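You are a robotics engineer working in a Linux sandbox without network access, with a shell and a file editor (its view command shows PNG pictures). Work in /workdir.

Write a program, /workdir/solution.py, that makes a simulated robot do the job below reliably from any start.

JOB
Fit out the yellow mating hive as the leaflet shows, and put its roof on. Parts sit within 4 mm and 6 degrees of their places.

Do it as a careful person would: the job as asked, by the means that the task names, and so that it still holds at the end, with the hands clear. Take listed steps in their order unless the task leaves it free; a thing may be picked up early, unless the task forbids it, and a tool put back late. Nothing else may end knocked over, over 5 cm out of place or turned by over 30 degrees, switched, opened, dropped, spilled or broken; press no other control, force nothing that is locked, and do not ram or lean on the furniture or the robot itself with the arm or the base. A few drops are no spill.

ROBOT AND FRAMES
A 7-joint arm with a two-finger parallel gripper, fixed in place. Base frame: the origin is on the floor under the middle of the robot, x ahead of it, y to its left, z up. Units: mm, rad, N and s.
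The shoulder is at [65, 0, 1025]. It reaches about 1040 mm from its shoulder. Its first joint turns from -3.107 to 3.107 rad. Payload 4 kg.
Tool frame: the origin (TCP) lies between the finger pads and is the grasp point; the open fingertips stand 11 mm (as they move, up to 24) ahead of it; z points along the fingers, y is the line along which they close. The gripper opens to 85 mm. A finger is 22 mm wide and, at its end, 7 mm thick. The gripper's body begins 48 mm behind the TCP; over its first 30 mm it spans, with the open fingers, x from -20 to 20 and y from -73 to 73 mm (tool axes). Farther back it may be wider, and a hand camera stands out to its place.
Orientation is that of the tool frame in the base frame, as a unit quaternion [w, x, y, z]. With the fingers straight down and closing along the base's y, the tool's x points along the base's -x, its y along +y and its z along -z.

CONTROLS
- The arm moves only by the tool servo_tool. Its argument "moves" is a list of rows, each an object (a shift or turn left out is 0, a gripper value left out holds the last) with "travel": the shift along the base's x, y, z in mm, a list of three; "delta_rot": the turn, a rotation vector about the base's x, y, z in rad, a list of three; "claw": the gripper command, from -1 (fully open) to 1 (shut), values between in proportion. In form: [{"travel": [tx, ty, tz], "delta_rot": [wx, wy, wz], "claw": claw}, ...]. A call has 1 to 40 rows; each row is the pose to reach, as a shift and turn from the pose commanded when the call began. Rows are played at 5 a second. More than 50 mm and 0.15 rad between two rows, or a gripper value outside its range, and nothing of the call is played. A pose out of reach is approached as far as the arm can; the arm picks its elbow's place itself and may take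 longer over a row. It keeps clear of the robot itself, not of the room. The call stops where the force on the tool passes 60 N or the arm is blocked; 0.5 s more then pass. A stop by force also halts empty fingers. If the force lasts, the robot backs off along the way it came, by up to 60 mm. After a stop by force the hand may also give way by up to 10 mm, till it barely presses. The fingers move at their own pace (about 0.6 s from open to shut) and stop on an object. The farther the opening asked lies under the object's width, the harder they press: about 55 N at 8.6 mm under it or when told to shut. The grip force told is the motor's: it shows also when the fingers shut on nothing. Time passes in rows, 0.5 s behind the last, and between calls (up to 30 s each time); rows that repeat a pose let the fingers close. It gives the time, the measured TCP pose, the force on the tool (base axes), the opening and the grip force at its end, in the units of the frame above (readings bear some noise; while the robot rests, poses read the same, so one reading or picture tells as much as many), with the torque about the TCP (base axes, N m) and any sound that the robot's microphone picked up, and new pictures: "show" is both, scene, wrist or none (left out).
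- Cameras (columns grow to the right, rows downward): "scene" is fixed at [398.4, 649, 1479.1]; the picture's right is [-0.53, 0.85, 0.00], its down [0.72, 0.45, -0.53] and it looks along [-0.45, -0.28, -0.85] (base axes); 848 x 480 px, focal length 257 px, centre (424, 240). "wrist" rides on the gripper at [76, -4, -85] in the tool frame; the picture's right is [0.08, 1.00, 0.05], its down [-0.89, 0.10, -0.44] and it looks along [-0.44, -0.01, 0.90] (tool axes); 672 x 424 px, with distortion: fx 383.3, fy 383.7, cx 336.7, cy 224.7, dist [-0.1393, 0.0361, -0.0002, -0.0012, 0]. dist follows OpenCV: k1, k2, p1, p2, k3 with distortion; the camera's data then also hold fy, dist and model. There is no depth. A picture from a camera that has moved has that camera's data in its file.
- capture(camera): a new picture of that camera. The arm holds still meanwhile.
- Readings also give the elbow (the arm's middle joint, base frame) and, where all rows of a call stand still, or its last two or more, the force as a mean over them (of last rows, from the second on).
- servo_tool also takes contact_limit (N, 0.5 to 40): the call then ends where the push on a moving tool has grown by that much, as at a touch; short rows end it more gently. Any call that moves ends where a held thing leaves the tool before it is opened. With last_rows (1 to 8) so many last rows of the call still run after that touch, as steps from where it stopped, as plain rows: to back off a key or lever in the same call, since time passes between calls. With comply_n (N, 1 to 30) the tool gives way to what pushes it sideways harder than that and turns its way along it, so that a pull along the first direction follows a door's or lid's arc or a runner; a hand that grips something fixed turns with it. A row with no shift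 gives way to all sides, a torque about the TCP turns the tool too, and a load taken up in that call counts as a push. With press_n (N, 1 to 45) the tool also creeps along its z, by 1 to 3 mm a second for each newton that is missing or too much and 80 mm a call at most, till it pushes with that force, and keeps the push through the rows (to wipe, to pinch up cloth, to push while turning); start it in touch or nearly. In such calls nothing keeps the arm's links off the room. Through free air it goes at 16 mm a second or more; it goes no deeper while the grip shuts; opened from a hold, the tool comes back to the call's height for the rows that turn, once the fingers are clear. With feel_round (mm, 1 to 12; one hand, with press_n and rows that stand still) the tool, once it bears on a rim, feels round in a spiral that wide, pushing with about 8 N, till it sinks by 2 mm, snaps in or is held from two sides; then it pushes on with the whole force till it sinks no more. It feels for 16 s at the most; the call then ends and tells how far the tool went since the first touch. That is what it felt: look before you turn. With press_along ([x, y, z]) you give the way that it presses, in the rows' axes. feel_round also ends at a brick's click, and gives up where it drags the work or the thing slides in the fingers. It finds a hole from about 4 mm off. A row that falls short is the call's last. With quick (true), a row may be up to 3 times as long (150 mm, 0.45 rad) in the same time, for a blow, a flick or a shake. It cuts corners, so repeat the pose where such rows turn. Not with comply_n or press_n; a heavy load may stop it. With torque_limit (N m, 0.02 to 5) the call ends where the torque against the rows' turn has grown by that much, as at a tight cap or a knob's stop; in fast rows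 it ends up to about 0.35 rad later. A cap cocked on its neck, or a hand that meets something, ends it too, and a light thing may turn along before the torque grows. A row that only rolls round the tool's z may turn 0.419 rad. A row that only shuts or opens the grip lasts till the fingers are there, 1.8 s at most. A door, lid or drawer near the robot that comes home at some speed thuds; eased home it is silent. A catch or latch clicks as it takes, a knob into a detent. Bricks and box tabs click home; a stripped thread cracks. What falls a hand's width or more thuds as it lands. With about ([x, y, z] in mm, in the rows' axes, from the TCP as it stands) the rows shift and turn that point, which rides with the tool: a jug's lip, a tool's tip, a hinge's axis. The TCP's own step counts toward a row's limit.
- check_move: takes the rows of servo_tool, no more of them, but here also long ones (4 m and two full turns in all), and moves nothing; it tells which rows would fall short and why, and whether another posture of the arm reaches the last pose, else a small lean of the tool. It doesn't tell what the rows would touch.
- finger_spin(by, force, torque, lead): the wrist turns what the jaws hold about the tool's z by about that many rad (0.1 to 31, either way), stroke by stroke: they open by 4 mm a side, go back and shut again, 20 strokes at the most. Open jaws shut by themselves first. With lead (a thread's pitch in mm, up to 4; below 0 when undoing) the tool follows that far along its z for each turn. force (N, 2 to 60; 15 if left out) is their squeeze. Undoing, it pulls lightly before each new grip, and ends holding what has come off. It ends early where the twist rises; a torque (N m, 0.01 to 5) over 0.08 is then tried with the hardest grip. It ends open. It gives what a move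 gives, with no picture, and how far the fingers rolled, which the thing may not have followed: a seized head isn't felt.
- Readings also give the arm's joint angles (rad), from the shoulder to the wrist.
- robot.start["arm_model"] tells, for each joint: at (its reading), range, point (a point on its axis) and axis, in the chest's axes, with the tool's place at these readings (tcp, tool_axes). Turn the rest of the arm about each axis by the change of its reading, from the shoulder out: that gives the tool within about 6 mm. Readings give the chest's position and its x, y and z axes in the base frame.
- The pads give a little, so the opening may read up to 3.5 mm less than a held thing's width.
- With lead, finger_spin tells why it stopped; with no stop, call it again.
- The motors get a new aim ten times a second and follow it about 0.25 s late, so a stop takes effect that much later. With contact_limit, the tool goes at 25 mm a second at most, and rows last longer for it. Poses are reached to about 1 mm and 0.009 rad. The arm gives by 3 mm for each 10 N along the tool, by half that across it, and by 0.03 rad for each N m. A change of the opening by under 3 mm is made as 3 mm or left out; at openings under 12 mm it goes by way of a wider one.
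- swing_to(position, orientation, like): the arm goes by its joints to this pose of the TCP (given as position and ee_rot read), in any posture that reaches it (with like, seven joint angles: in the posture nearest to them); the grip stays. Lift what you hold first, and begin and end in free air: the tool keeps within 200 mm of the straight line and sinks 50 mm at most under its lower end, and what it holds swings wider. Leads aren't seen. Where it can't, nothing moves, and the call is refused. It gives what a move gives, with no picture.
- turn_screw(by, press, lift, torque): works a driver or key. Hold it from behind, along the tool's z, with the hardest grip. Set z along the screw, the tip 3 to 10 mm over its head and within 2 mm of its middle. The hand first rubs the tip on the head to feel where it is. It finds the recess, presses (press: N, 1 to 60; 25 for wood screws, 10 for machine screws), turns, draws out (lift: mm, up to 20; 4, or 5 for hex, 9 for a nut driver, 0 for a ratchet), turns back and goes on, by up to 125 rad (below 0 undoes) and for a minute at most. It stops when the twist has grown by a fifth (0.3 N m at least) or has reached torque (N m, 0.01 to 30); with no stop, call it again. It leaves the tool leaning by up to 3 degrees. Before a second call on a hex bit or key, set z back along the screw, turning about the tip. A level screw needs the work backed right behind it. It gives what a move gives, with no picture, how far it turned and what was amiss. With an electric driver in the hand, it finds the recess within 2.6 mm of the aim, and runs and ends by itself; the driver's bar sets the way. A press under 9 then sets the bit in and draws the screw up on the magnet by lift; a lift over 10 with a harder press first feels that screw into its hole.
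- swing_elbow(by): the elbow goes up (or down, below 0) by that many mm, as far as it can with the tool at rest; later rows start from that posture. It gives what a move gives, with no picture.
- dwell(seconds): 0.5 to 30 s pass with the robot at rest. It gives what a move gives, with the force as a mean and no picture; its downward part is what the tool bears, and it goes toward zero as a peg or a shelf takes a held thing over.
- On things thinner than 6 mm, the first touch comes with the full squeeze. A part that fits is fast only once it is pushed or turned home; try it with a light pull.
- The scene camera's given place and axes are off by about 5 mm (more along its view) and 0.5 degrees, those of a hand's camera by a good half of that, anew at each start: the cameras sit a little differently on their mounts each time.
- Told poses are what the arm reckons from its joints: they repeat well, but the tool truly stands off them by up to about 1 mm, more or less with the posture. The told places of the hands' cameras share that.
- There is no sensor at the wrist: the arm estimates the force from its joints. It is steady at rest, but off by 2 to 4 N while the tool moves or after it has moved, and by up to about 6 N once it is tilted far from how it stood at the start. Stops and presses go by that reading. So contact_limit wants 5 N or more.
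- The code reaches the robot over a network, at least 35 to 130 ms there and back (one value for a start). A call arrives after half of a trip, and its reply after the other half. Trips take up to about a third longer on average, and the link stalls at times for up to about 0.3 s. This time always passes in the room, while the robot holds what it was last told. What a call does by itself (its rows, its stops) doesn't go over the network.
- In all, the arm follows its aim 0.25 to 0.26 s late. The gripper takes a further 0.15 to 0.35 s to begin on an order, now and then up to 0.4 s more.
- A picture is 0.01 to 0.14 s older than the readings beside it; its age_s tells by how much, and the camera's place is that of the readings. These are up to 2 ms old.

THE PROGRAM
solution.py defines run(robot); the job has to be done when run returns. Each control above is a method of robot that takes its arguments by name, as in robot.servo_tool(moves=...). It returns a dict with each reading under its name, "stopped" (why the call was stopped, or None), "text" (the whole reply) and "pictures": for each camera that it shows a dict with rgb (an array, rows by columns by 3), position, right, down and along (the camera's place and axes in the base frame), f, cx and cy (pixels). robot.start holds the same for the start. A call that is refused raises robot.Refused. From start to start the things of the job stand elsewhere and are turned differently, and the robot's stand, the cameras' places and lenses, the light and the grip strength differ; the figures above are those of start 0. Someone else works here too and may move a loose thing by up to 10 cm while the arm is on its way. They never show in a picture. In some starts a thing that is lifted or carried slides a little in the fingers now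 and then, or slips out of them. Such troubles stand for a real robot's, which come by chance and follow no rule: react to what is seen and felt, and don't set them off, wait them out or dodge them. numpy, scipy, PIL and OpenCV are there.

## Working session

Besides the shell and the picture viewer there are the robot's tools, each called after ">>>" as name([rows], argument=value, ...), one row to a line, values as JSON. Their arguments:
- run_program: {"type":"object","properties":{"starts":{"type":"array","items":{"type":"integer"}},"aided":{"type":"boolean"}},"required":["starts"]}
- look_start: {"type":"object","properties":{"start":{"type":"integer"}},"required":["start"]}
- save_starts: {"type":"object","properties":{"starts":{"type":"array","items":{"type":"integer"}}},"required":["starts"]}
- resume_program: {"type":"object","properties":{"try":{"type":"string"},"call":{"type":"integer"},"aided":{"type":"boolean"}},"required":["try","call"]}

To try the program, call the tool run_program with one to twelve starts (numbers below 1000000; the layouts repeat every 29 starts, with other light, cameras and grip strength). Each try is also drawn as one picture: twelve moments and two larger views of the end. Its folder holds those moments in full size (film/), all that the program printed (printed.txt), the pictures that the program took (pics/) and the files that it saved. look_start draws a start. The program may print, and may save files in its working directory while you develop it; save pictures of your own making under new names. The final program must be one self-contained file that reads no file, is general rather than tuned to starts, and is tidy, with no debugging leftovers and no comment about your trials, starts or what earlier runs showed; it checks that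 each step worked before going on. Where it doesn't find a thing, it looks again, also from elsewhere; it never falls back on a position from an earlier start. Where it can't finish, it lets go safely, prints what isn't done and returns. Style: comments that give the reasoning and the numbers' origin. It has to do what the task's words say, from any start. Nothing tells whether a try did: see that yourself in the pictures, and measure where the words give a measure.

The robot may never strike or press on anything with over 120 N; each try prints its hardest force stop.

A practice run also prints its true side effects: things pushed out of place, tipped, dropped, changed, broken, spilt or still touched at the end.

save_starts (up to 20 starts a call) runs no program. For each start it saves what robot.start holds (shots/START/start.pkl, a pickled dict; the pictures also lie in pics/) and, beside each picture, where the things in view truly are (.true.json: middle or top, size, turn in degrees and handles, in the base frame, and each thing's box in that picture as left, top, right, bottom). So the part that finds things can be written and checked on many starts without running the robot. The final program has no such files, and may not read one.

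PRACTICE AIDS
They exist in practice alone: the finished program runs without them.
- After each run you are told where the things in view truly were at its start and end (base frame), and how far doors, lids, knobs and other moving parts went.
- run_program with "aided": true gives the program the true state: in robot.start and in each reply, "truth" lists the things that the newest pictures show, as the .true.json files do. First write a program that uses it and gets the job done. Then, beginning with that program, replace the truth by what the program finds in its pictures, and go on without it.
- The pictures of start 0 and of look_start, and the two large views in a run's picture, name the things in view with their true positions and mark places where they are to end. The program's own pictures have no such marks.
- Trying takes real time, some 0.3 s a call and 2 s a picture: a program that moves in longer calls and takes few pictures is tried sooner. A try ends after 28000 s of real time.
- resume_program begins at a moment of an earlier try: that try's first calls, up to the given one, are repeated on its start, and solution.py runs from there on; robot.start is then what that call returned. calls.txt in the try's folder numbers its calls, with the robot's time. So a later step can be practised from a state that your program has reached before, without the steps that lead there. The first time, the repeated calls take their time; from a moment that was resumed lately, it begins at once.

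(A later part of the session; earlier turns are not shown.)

View /workdir/v/a.png

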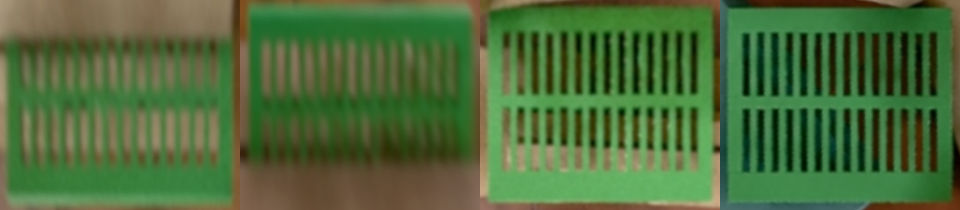

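```bash
cd /workdir && cat build.sh && wc -l src/*.py && cat src/a_head.py src/b_shapes.py src/c_sight.py
```

```text
#!/bin/sh
cd /workdir
if [ "$1" = clean ]; then cat src/*.py > solution.py; else cat src/*.py dev/wrap.py $1 > solution.py; fi
python -c "import ast;ast.parse(open('/workdir/solution.py').read())"
   82 src/a_head.py
  195 src/b_shapes.py
  289 src/c_sight.py
  345 src/d_scene.py
  162 src/e_arm.py
  289 src/f_plan.py
  317 src/g_job.py
 1679 total
"""Fits out the mating hive in the leaflet's order: queen excluder, feeder, three frames,
entrance slide, crown board, roof.

Every thing is known as a union of boxes, and is located by fitting the edges of that shape to
the pictures. The same fits calibrate the cameras. Grips are chosen by checking candidates
against a model of the arm and the hand. Units are mm, rad, N and s; a pose is a 4 x 4 matrix.
"""
import contextlib
import copy
import functools
import heapq
import itertools
from collections import namedtuple

import cv2
import numpy as np
from scipy.spatial.transform import Rotation

X, Y, Z = np.eye(3)


# ------------------------------------------------------------------------------------ poses

def unit(v):
    return v / np.maximum(np.linalg.norm(v, axis=-1, keepdims=True), 1e-9)


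def wrap(angle):
    return (angle + np.pi) % (2 * np.pi) - np.pi


def pose(place=(0, 0, 0), axes=np.eye(3)):
    T = np.eye(4)
    T[:3, :3], T[:3, 3] = axes, place
    return T


def turn(vector, about=(0, 0, 0)):
    """The pose that turns by a rotation vector about a point."""
    R = cv2.Rodrigues(np.asarray(vector, float))[0]
    return pose(about - R @ about, R)


def swing(a, b):
    """The least rotation vector that takes the direction a to the direction b."""
    return unit(np.cross(a, b)) * np.arccos(np.clip(unit(a) @ unit(b), -1, 1))


def inverse(T):
    return pose(-T[:3, :3].T @ T[:3, 3], T[:3, :3].T)


def apply(T, points):
    return np.asarray(points, float) @ T[:3, :3].T + T[:3, 3]


def difference(A, B):
    """Shift and rotation vector, in base axes, that lead from pose A to pose B."""
    return B[:3, 3] - A[:3, 3], Rotation.from_matrix(B[:3, :3] @ A[:3, :3].T).as_rotvec()


def moved(T, shift=(0, 0, 0), rotation=(0, 0, 0)):
    return pose(T[:3, 3] + shift, turn(rotation)[:3, :3] @ T[:3, :3])


def standing(place, yaw):
    return moved(pose(place), rotation=yaw * Z)


def yaw_of(T):
    return np.arctan2(T[1, 0], T[0, 0])


def level(angle):
    return np.array([np.cos(angle), np.sin(angle), 0])


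def square(axes):
    """The nearest true rotation."""
    U, _, V = np.linalg.svd(axes)
    return U @ V


# ----------------------------------------------------------------------------------- shapes

class Shape:
    """A union of boxes, each given as (x span, y span, z span[, material])."""

    def __init__(self, boxes):
        spans = np.sort(np.array([box[:3] for box in boxes], float), axis=2)
        self.lo, self.hi = spans[..., 0], spans[..., 1]
        self.material = np.array([box[3] if len(box) > 3 else 0 for box in boxes])
        self.corners = np.array([c for box in spans for c in itertools.product(*box)])
        self.middle = (self.lo.min(0) + self.hi.max(0)) / 2
        self.radius = np.linalg.norm(self.corners - self.middle, axis=1).max()

    def hides(self, eye, points):
        """Which of the points lie behind the shape, seen from the eye."""
        rays = points - eye
        rays = np.where(abs(rays) < 1e-9, 1e-9, rays)[:, None]
        a, b = (self.lo - eye) / rays, (self.hi - eye) / rays
        enter, leave = np.minimum(a, b).max(2), np.maximum(a, b).min(2)
        return ((0 < enter) & (enter < np.minimum(leave, 1))).any(1)


class Model(Shape):
    """A shape with points, some 5 mm apart, on those edges that can show in a picture."""

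    def __init__(self, boxes, least=1):
        super().__init__(boxes)
        samples = {}
        for (lo, hi), a, i, j in itertools.product(zip(self.lo, self.hi), range(3), (0, 1), (0, 1)):
            along, u, v = np.roll(np.eye(3), -a, axis=0)
            start = lo + (hi - lo) * (i * u + j * v)
            u, v = u * (2 * i - 1), v * (2 * j - 1)
            quarters = np.array([-u - v, u - v, u + v, v - u])
            count = max(int((hi[a] - lo[a]) / 5) + 1, least)
            for step in (np.arange(count) + 0.5) / count:
                point = start + step * (hi - lo) * along
                probes = (point + 0.05 * quarters)[:, None]
                inside = ((probes > self.lo) & (probes < self.hi)).all(2)
                filled = inside.any(1)
                flush = filled.sum() == 2 and np.ptp(self.material[inside.argmax(1)][filled]) == 0
                if not (flush or filled.all()):
                    samples[tuple(point.round(1))] = (
                        point, along, u, v, unit(quarters[~filled].sum(0)), filled.sum() == 1)
        # u and v are the normals of the two faces that meet at the edge.
        self.points, self.along, self.u, self.v, self.out, self.convex = map(
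            np.array, zip(*samples.values()))
        self.points -= 0.35 * self.out * self.convex[:, None]     # outer edges are a little blunt

    def aspects(self):
        """For a 9 x 9 x 9 grid of directions, how well each edge point shows from there."""
        def weights(side):
            silhouette = (self.u @ side) * (self.v @ side) < 0
            return ~self.hides(self.middle + 350 * side, self.points + 0.75 * self.out) * (0.5 + 0.5 * silhouette)

        return np.reshape([weights(unit(np.array(cell) - 3.99)) for cell in np.ndindex(9, 9, 9)], (9, 9, 9, -1))

    def scaled(self, size):
        twin = copy.copy(self)
        for name in ('lo', 'hi', 'corners', 'middle', 'radius', 'points'):
            setattr(twin, name, getattr(self, name) * size)
        return twin


class Thing:
    """A shape at a pose."""

    def __init__(self, kind, shape, T, found=True):
        self.kind, self.shape, self.T = kind, shape, T
        self.holder = None      # the thing in which it has been set
        self.found = found      # else the pose is no more than a guess

    def at(self, T):
        return Thing(self.kind, self.shape, T)

    @property
    def middle(self):
        return apply(self.T, self.shape.middle)

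    @property
    def heights(self):
        return apply(self.T, self.shape.corners)[:, 2]

    def hides(self, eye, points):
        back = inverse(self.T)
        return self.shape.hides(apply(back, eye), apply(back, points))

    def gap(self, other):
        """A lower bound of the distance to another thing, by separating axes; below 0 they overlap."""
        a, b = self.shape, other.shape
        rough = np.linalg.norm(self.middle - other.middle) - a.radius - b.radius
        if rough > 40:
            return rough
        T = inverse(self.T) @ other.T
        axes = np.vstack([np.eye(3), T[:3, :3].T, np.cross(np.eye(3)[:, None], T[:3, :3].T).reshape(9, 3)])
        axes = unit(axes[np.linalg.norm(axes, axis=1) > 1e-3]).T
        apart = abs(((a.lo + a.hi) / 2 @ axes)[:, None] - apply(T, (b.lo + b.hi) / 2) @ axes)
        reach = ((a.hi - a.lo) @ abs(axes))[:, None] + (b.hi - b.lo) @ abs(T[:3, :3].T @ axes)
        return (apart - reach / 2).max(2).min()


def span(half, middle=0):
    return middle - half, middle + half


# The kit's measures were taken from close pictures, and are given for its largest size. All of
# it comes at one common size between 0.92 and 1, which the program measures. Each origin lies
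# in the middle of the thing's underside. The hive's x points to the feeder's end, and its
# entrance is on the side of -y.
RIM, LEDGE, NOTCH, FLOOR = 116, 110, 100, 10          # heights in the hive
NOTCHES, GROOVE, ENTRANCE = (-80, -40, 0), 28, -40    # places along the hive
WALL, GUIDE_GAP, GUIDE_TOP = 69.6, 4.6, 45            # the outer wall and the slide's guides
SLOT_FLOOR, SLOT_TOP, SHORT_SLOT = 6, 28, -70         # the slotted block
SIDES = (-1, 1)


def hive_boxes():
    boxes = [(span(112), span(WALL), (0, FLOOR)),
             (span(40, ENTRANCE), (-WALL, -WALL - 30), (0, FLOOR))]
    ends = [-100] + [x + s * 12 for x in NOTCHES for s in SIDES] + [100]
    lip = -WALL - GUIDE_GAP
    for s in SIDES:
        lining = (s * 57.5, s * 65.5)
        boxes += [((s * 108, s * 112), span(WALL), (FLOOR, RIM)),
                  (span(108), (s * 65.5, s * WALL), (FLOOR, RIM)),
                  ((s * 100, s * 108), span(65.5), (FLOOR, LEDGE), 1),
                  (span(100), lining, (FLOOR, NOTCH), 1),
                  (span(2.4, ENTRANCE + s * 25.8), (-WALL, lip), (FLOOR, GUIDE_TOP), 2),
                  (span(5.1, ENTRANCE + s * 23.1), (lip, lip - 3.3), (FLOOR, GUIDE_TOP), 2)]
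        boxes += [(ends[i:i + 2], lining, (NOTCH, LEDGE), 1) for i in (0, 2, 4, 6)]
        boxes += [(span(2.5, GROOVE + k * 5), (s * 51.5, s * 57.5), (FLOOR, 92), 2) for k in SIDES]
    return boxes


def stand_boxes():
    boxes = [(span(85), span(69.5), (0, 8))]
    for s in SIDES:
        rail = (s * 57.5, s * 69.5)
        boxes += [(span(7, k * 78), rail, (8, 86)) for k in SIDES] + [(span(85), rail, (86, 99))]
        boxes += [(x, rail, (99, 104)) for x in ((-85, -68), (-42, -13), (13, 42), (68, 85))]
    return boxes


MODELS = {
    'hive': Model(hive_boxes()),
    'stand': Model(stand_boxes()),
    'block': Model([(span(40), span(105), (0, SLOT_FLOOR))]
                   + [(span(6.2, s * 7.95), (-19.5, 104.5), (SLOT_FLOOR, SLOT_TOP)) for s in SIDES]
                   + [(span(30), span(6.2, SHORT_SLOT + s * 7.95), (SLOT_FLOOR, SLOT_TOP))
                      for s in SIDES]),
    'excluder': Model([(span(1.5), span(56), (0, 97))], least=5),      # held, it shows edge on
    'feeder': Model([(span(29), span(55), (0, 27)), (span(26), span(6), (27, 92))]
                    + [(span(1.5, s * 27.5), span(55), (27, 70)) for s in SIDES]
                    + [(span(26), span(1.5, s * 53.5), (27, 70)) for s in SIDES]),
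    'frame': Model([(span(11), span(64.5), (78, 88)), (span(8), span(53), (0, 5)),
                    (span(1), span(47), (5, 78), 1)]
                   + [(span(8), span(3, s * 50), (5, 78)) for s in SIDES]),
    'slide': Model([(span(22), span(1.5), (0, 84)), (span(8), (-17.8, -1.5), (67, 83))]),
    'crown board': Model([(span(106.5), span(64), (0, 5)), (span(40), span(9), (5, 19), 1)]),
    'roof': Model([(span(119), span(76.5), (27, 34)), (span(122), span(79.5), (34, 35)), (span(60), span(11), (35, 53))]
                  + [(span(2, s * 117), span(76.5), (0, 27)) for s in SIDES]
                  + [(span(115), span(2, s * 74.5), (0, 27)) for s in SIDES]),
}

PAD, PAD_THICK, PAD_LONG, WIDEST = 11, 7, 38, 85      # a finger pad (half width), the opening


def tip_ahead(opening):
    """How far the fingertips stand ahead of the TCP: they swing on 57 mm links, from the given
    11 mm when open to 24 mm when shut."""
    return min(24.0, np.sqrt(57 ** 2 - (opening / 2 - 5) ** 2) - 32)


@functools.lru_cache(None)
def hand_shape(opening, lens, pads=True):
    """The hand in the tool's frame: given measures, and beyond them what the scene camera shows."""
    tip, half = tip_ahead(opening), opening / 2
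    boxes = [(span(14.5), span(max(half + 31, 66)), (-92, tip - 62)),     # outer finger links
             (span(20), span(max(half + 8, 30)), (-92, tip - 62)),         # inner ones
             (span(27), span(38), (-90, -78)),                             # the round, tapering body
             (span(39), span(26), (-125, -90)), (span(31), span(41), (-125, -90)),
             (span(46), span(46), (-350, -125)),
             ((-62, -39), span(18), (-130, -80)),                          # plug
             (span(48), (46, 84), (-200, -130)),                           # sensor housing
             ((39, lens[0] + 26), span(17, lens[1]), (-135, lens[2] - 12)),
             (span(20, lens[0]), span(17, lens[1]), (lens[2] - 12, lens[2] + 6))]   # camera
    for s in SIDES:
        boxes += [(span(wide), (s * max(half - inward, 0), s * (half + out)), (tip - 62, tip - back))
                  for wide, inward, out, back in ((20, 15, 0, 52), (20, 0, 21, PAD_LONG), (14.5, 0, 34, PAD_LONG))]
        if pads:
            boxes += [(span(PAD), (s * half, s * (half + PAD_THICK)), (tip - PAD_LONG, tip)),
                      (span(8), (s * half, s * (half + 13)), (tip - PAD_LONG, tip - 5.5))]     # its backing
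    return Shape(boxes)



# ---------------------------------------------------------------- fitting shapes to pictures

# The two strongly coloured parts: two colour ratios (as logarithms) that mark them; the least that
# these reach from afar and from close by, where grazing sight pales the excluder; and what an edge
# still counts without a change of colour, as a bench may be as red as the slide.
HUES = {'excluder': (((-1, 1, 0), (0, 1, -1)), 0.08, -0.2, 0),
        'slide': (((1, -1, 0), (1, 0, -1)), 0.3, 0.3, 0.6)}


def logarithm(light):
    """In logarithms an edge has the same contrast in light and shade. The offset quiets the grain."""
    return np.log(np.maximum(light, 0) + 25)


class View:
    """A picture of the hand's camera, with what may hide something in it: the hand with its
    load as they stood then, and the things."""

    def __init__(self, picture, hand, things):
        self.hand, self.things = hand, things
        axes = square(np.column_stack([picture['right'], picture['down'], picture['along']]))
        self.T = self.told = pose(picture['position'], axes)
        self.focus = np.array([picture['f'], picture.get('fy', picture['f'])])
        self.centre = np.array([picture['cx'], picture['cy']]) - 0.5    # to pixel middles
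        self.distortion = picture.get('dist', np.zeros(5))
        self.image = cv2.GaussianBlur(np.float32(picture['rgb']), (0, 0), 0.6)

    def project(self, points):
        p = apply(inverse(self.T), points)
        x, y = np.moveaxis(p[..., :2] / np.maximum(p[..., 2:], 1), -1, 0)
        k1, k2, p1, p2, k3 = self.distortion
        r = np.minimum(x * x + y * y, 3.5)       # the polynomial holds only within the picture
        k = 1 + r * (k1 + r * (k2 + r * k3)) + 2 * np.clip(p1 * y + p2 * x, -0.02, 0.02)
        return np.stack([x * k + p2 * r, y * k + p1 * r], -1) * self.focus + self.centre

    def sees(self, points, things):
        pixels = self.project(points)
        seen = ((pixels > 4) & (pixels < np.array(self.image.shape[1::-1]) - 5)).all(1)
        seen &= (points - self.T[:3, 3]) @ self.T[:3, 2] > 20
        for thing in things:
            if seen.any():
                seen[seen] = ~thing.hides(self.T[:3, 3], points[seen])
        return seen

    def light(self, pixels):
        return cv2.remap(self.image, np.float32(pixels), None, cv2.INTER_CUBIC,
                         borderMode=cv2.BORDER_REPLICATE)


class Outline:
    """Those edge points of a thing that show in a view, and what the picture holds across them."""

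    def __init__(self, view, thing):
        self.view, self.thing = view, thing
        shape = thing.shape
        others = [other for other in view.hand + view.things if other.found and other.shape is not shape]
        points = apply(thing.T, shape.points + 0.75 * shape.out)
        # Other things are given some slack, as the poses of things in touch may overlap a little.
        self.seen = view.sees(points, [thing]) & view.sees(points + 4 * unit(view.T[:3, 3] - points), others)
        rays = apply(inverse(thing.T), view.T[:3, 3]) - shape.points
        silhouette = shape.convex & ((rays * shape.u).sum(1) * (rays * shape.v).sum(1) < 0)
        self.weight = np.where(silhouette, 1, 0.5)[self.seen]     # creases show by shading only
        if thing.kind in HUES:
            beyond = shape.points + 0.75 * shape.out - 0.5 * rays
            self.contour = (silhouette & ~shape.hides(shape.points[0] + rays[0], beyond))[self.seen]
            self.weight *= np.where(self.contour, 1, 0.5)
        # A point counts by the pixels that it stands for, so edges seen end on count little.
        self.distance = np.linalg.norm(rays[self.seen], axis=1)
        pixels = 5 * view.focus[0] * np.linalg.norm(np.cross(shape.along, rays)[self.seen], axis=1) / self.distance ** 2
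        self.weight *= np.minimum(pixels / 4, np.sqrt(pixels / 4))

    def project(self):
        """Brings the pixels up to date, and the gain: pixels across the edge for 1 mm of shift."""
        shape, T = self.thing.shape, self.thing.T
        self.points = apply(T, shape.points[self.seen])
        self.pixels = self.view.project(self.points)
        slopes = (self.view.project(self.points[:, None] + 0.1 * np.eye(3)) - self.pixels[:, None]) * 10
        self.tangent = unit(np.einsum('ni,nij->nj', shape.along[self.seen] @ T[:3, :3].T, slopes))
        self.normal = self.tangent[:, ::-1] * (-1, 1)
        self.gain = np.einsum('nij,nj->ni', slopes, self.normal)
        return self

    def leverage(self, frame):
        """Pixels across the edge for a shift along, and a turn about, each axis of a frame."""
        torque = np.cross(self.points - frame[:3, 3], self.gain)
        return np.hstack([self.gain @ frame[:3, :3], torque @ frame[:3, :3]])

    def peaks(self, reach):
        """In half pixels from -reach to reach across each edge point: how clear an edge the
        picture has there (0 to 1), and its exact offset."""
        steps = np.arange(-reach - 2, reach + 2.1, 0.5)
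        across = self.pixels[:, None] + steps[:, None] * self.normal[:, None]
        light = sum(self.view.light(across + s * self.tangent[:, None]) for s in (-1.5, 0, 1.5)) / 3
        change = np.linalg.norm(light[:, 4:-2] - light[:, 2:-4], axis=2)
        a, b, c = change[:, :-2], change[:, 1:-1], change[:, 2:]
        colours = logarithm(light)
        contrast = ((colours[:, 5:-3] - colours[:, 3:-5]) ** 2).sum(2)
        # Grain and wood texture stay under 0.05 a pixel; real edges lie at 0.1 to 0.6.
        clear = ((b > a) & (b >= c)) * contrast / (contrast + 0.07 ** 2)
        if self.thing.kind in HUES:
            # The part's colour has to end at its contour, and to go on across its other edges.
            ratios, afar, close, plain = HUES[self.thing.kind]
            hue = ((colours + 0.3 * (light > 249)) @ np.float32(ratios).T).min(2)    # allows for overexposure
            outward = (self.thing.shape.out[self.seen] @ self.thing.T[:3, :3].T * self.gain).sum(1) > 0
            inner, outer = np.where(outward[:, None], (hue[:, :-8], hue[:, 8:]), (hue[:, 8:], hue[:, :-8]))
            fall = (inner - outer) / np.maximum(inner, 0.3)
            clear *= inner > np.where(self.distance[:, None] < 220, close, afar)
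            clear *= np.clip(np.where(self.contour[:, None], 4 * fall, 2 - 3 * abs(fall)), plain, 1)
        return clear, steps[4:-4] + np.clip(0.25 * (a - c) / np.minimum(a - 2 * b + c, -1e-9), -0.5, 0.5)

    def match(self, reach):
        """For each edge point the weight and the offset of the likeliest edge in the picture."""
        clear, offset = self.project().peaks(reach)
        best = np.arange(len(clear)), (clear * np.exp(-1.4 * (offset / reach) ** 2)).argmax(1)
        return clear[best] * self.weight, offset[best]


def outlines(views, thing):
    return [line for line in (Outline(view, thing) for view in views) if len(line.weight) > 5]


def nudged(T, frame, step):
    """The pose after a shift and a turn (six numbers) in the axes of a frame."""
    T = frame @ moved(pose(), step[:3], step[3:]) @ inverse(frame) @ T
    return pose(T[:3, 3], square(T[:3, :3]))      # rounding errors would multiply from fit to fit


def robust_step(A, offset, weight, gone, spread, reach):
    """Least squares that discount stray edges. The unknowns have gone that far from their first
    guess, and are expected within spread of it."""
    step = np.zeros(len(spread))
    for _ in range(5):
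        trust = weight / (1 + (4 * (offset - A @ step) / reach) ** 2) ** 2
        step = np.linalg.solve(A.T * trust @ A + np.diag(spread ** -2.0),
                               A.T @ (trust * offset) - gone / spread ** 2)
    return step


def search(lines, frame, spread):
    """The step within spread that lays most edge points on edges. A random search that narrows
    down, as least squares alone would settle on a neighbouring parallel edge."""
    A = np.vstack([line.project().leverage(frame) for line in lines]) * spread
    lengths = np.linalg.norm(A, axis=1)
    telling = np.flatnonzero(lengths > 0.1 * lengths.max())
    travel = np.sqrt((lengths[telling] ** 2).mean())
    reach = int(min(2.2 * travel, 70)) + 3
    clear = np.vstack([line.peaks(reach)[0] * line.weight[:, None] for line in lines])
    random = np.random.default_rng(0)
    some = random.permutation(telling)[:300]
    A, clear = np.float32(2 * A[some]), np.float32(clear[some])
    starts = np.arange(len(A)) * clear.shape[1]
    steps = np.vstack([np.zeros(6), random.uniform(-1, 1, (2000, 6))])
    for width in 0.3 * 0.6 ** np.arange(6):
        blurred = cv2.GaussianBlur(clear, (0, 1), max(1.6, 0.8 * width * travel)).ravel()
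        columns = np.clip(np.float32(steps) @ A.T + 2 * reach + 0.5, 0, 4 * reach).astype(int)
        score = blurred[starts + columns].sum(1) * (1 - 0.01 * (steps ** 2).sum(1))     # ties go to short steps
        best = steps[np.argsort(-score)[:30]]
        steps = np.vstack([best, np.repeat(best, 25, 0) + width * random.normal(size=(750, 6))])
        steps = np.clip(steps, -1.2, 1.2)
    return best[0] * spread


def support(lines):
    """The share of the edge points that have an edge of the picture within about a pixel. It is
    taken for the worst of the thing's axes, as a shift along some edges leaves those in place."""
    if not lines:
        return 0
    clear, offset = np.hstack([line.match(2) for line in lines])
    found, weight = clear * np.exp(-0.5 * offset ** 2), np.hstack([line.weight for line in lines])
    overall = found.sum() / (weight.sum() + 8)      # a few points alone prove nothing
    telling = np.vstack([unit(line.gain @ line.thing.T[:3, :3]) ** 2 for line in lines])
    return min(overall, ((found @ telling + 4 * overall) / (weight @ telling + 4)).min())


def fit(thing, views, spread, frame=None):
    """Moves the thing to where the views show it, and gives the support. spread tells how far
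    it may be off, along and about the axes of frame (else the base's, at its middle)."""
    frame = pose(thing.middle) if frame is None else frame
    spread = np.array(spread, float)
    lines = outlines(views, thing)
    if not lines:
        return 0
    gone = search(lines, frame, spread)
    thing.T = nudged(thing.T, frame, gone)
    lines = outlines(views, thing)
    for reach in (4, 3, 2) if lines else ():
        weight, offset = np.hstack([line.match(reach) for line in lines])
        A = np.vstack([line.leverage(frame) for line in lines])
        weight /= 1 + (0.5 * A[:, :3]) ** 2 @ np.ones(3)      # from close by the model's own errors count
        step = robust_step(A, offset, weight, gone, spread / 2, reach)
        thing.T, gone = nudged(thing.T, frame, step), gone + step
    return support(lines)


def shows(view, thing):
    """The support that a view gives a thing within 2 mm of its pose."""
    before = thing.T
    rating = fit(thing, [view], (2, 2, 2, 0.01, 0.01, 0.01))
    thing.T = before
    return rating


def best_fit(thing, views, trials, frame):
    """Fits a thing from several first guesses, and keeps the best supported pose. Each trial is
    a pose, the spreads of the fits that follow one another, and the support that it forfeits
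    for being less likely."""
    rated = []
    for thing.T, spreads, doubt in trials:
        rated.append(([fit(thing, views, spread, frame) for spread in spreads][-1] - doubt, thing.T))
    thing.T = max(rated, key=lambda pair: pair[0])[1]


def looked_up(table, *index):
    """The entries nearest to fractional indices."""
    return table.take(np.ravel_multi_index([np.int32(i + 0.5) for i in index], table.shape, 'clip'))


class Clues:
    """The edges in a view that the known things do not account for, prepared for rating many
    poses of a shape at once. Only places within 300 mm of a point on the bench are considered."""

    def __init__(self, view, known, around):
        self.view, self.corner = view, around - (310, 310, 10)
        gx, gy = (cv2.Sobel(logarithm(view.image), -1, axis, 1 - axis) / 8 for axis in (1, 0))
        edges = cv2.Canny(np.int16(1000 * gx), np.int16(1000 * gy), 45, 100, L2gradient=True)
        for line in (line for thing in known if thing.kind in MODELS for line in outlines([view], thing)):
            half = line.project().tangent * 3 * view.focus[0] / line.distance[:, None]
            strokes = np.stack([line.pixels - half, line.pixels + half], 1)
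            cv2.polylines(edges, np.int32(strokes + 0.5), False, 0, 3)
        # For each of twelve directions, the distance to the nearest edge that runs about that way.
        doubled = np.stack([gy * gy - gx * gx, -2 * gx * gy, gx * gx + gy * gy], 3).sum(2)
        doubled = cv2.GaussianBlur(doubled, (0, 0), 1.5) * edges[..., None]
        self.distances = np.array([
            cv2.distanceTransform(np.uint8(doubled @ (np.cos(a), np.sin(a), -0.8) <= 0), cv2.DIST_L2, 3)
            for a in np.arange(12) * np.pi / 6])
        layers = self.corner + 10 + 10 * np.indices((61, 61, 25)).T.reshape(25, -1, 3)
        self.in_sight = np.pad(np.reshape([view.sees(layer, view.hand + known) for layer in layers], (25, 61, 61)).T, 1)

    def rate(self, shape, some, poses, slack):
        """For each pose, how well some of the shape's edge points lie within slack mm of the clues."""
        view, R = self.view, poses[:, :3, :3]
        points = shape.points[some] @ R.transpose(0, 2, 1) + poses[:, None, :3, 3]
        pixels = view.project(points)
        across, down = (view.project(points + shape.along[some] @ R.transpose(0, 2, 1)) - pixels).T
        scale = view.focus[0] / np.linalg.norm(view.T[:3, 3] - points, axis=2).T
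        side = unit(((view.T[:3, 3] - poses[:, None, :3, 3]) @ R)[:, 0] - shape.middle)
        weight = (looked_up(shape.aspects, *(4 + 4 * side.T), some[:, None])
                  * looked_up(self.in_sight, *(points - self.corner).T / 10)
                  * np.minimum(np.hypot(across, down) / scale, 1))
        direction = np.round(np.arctan2(down, across) * 12 / np.pi) % 12
        off = looked_up(self.distances, direction, *pixels.T[::-1]) / (scale * slack)
        return (weight * (np.maximum(1 - off ** 2, 0) - 0.25)).mean(0)     # chance gives about a quarter


def likely_poses(shape, clues, around, random):
    """Poses in which a fallen shape may lie near a point on the bench. Many random ones are rated,
    and the best of them are varied again and again, by less each time."""
    count, quarter_turns = 150000, Rotation.create_group('O')
    edge_points = np.flatnonzero(shape.convex)
    centre = shape.points[edge_points].mean(0)

    def toppled(share, count):
        return Rotation.from_rotvec(random.choice(quarter_turns.as_rotvec(), count) * (random.random((count, 1)) < share))

    # It mostly lies roughly on one of its sides, and as often on the bench as on other things.
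    turns = (Rotation.from_rotvec(random.normal(size=(count, 3)) * random.uniform(0, 0.7, (count, 1)))
             * Rotation.from_rotvec(random.uniform(0, 2 * np.pi, (count, 1)) * Z) * toppled(0.6, count))
    places = around + random.normal(size=(count, 3)) * random.uniform(30, 130, (count, 1)) * (1, 1, 0)
    places[:, 2] += np.maximum(random.uniform(-RIM, RIM, count), 0) - (turns.inv().apply(Z) @ (shape.corners - centre).T).min(1)
    for slack, points, keep in ((16, 40, 2000), (12, 48, 800), (9, 64, 400), (7, 64, 200), (5, 96, 100),
                                (4, 96, 50), (3, 128, 25), (3, 128, 10)):
        poses = np.tile(pose(), (len(places), 1, 1))
        poses[:, :3, :3], poses[:, :3, 3] = turns.as_matrix(), places - turns.apply(centre)
        some = edge_points[np.linspace(0, len(edge_points) - 1, points).astype(int)]
        rating = np.hstack([sum(clue.rate(shape, some, batch, slack) for clue in clues)
                            for batch in np.array_split(poses, len(poses) // 400)])
        rating -= (poses[:, 2, :3] @ shape.corners.T).min(1) + poses[:, 2, 3] < around[2] - slack
        # Of poses that are much alike only one goes on, so that rivals stay in the race.
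        order = np.argsort(-rating)
        likeness = np.int32(np.hstack([places / 25, 2 * poses[:, :3, 2], 2 * abs(poses[:, :3, 0])]))
        best = order[np.sort(np.unique(likeness[order], axis=0, return_index=True)[1])[:keep]]
        parents = np.resize(best, 2000 * slack)
        shifts, tilts = random.normal(0, slack / 2, (2, len(parents), 3))
        places = np.vstack([places[best], places[parents] + shifts])
        turns = Rotation.concatenate([turns[best], Rotation.from_rotvec(1.5 * tilts / shape.radius) * turns[parents]
                                      * toppled(0.2, len(parents))])
    return poses[best]
```

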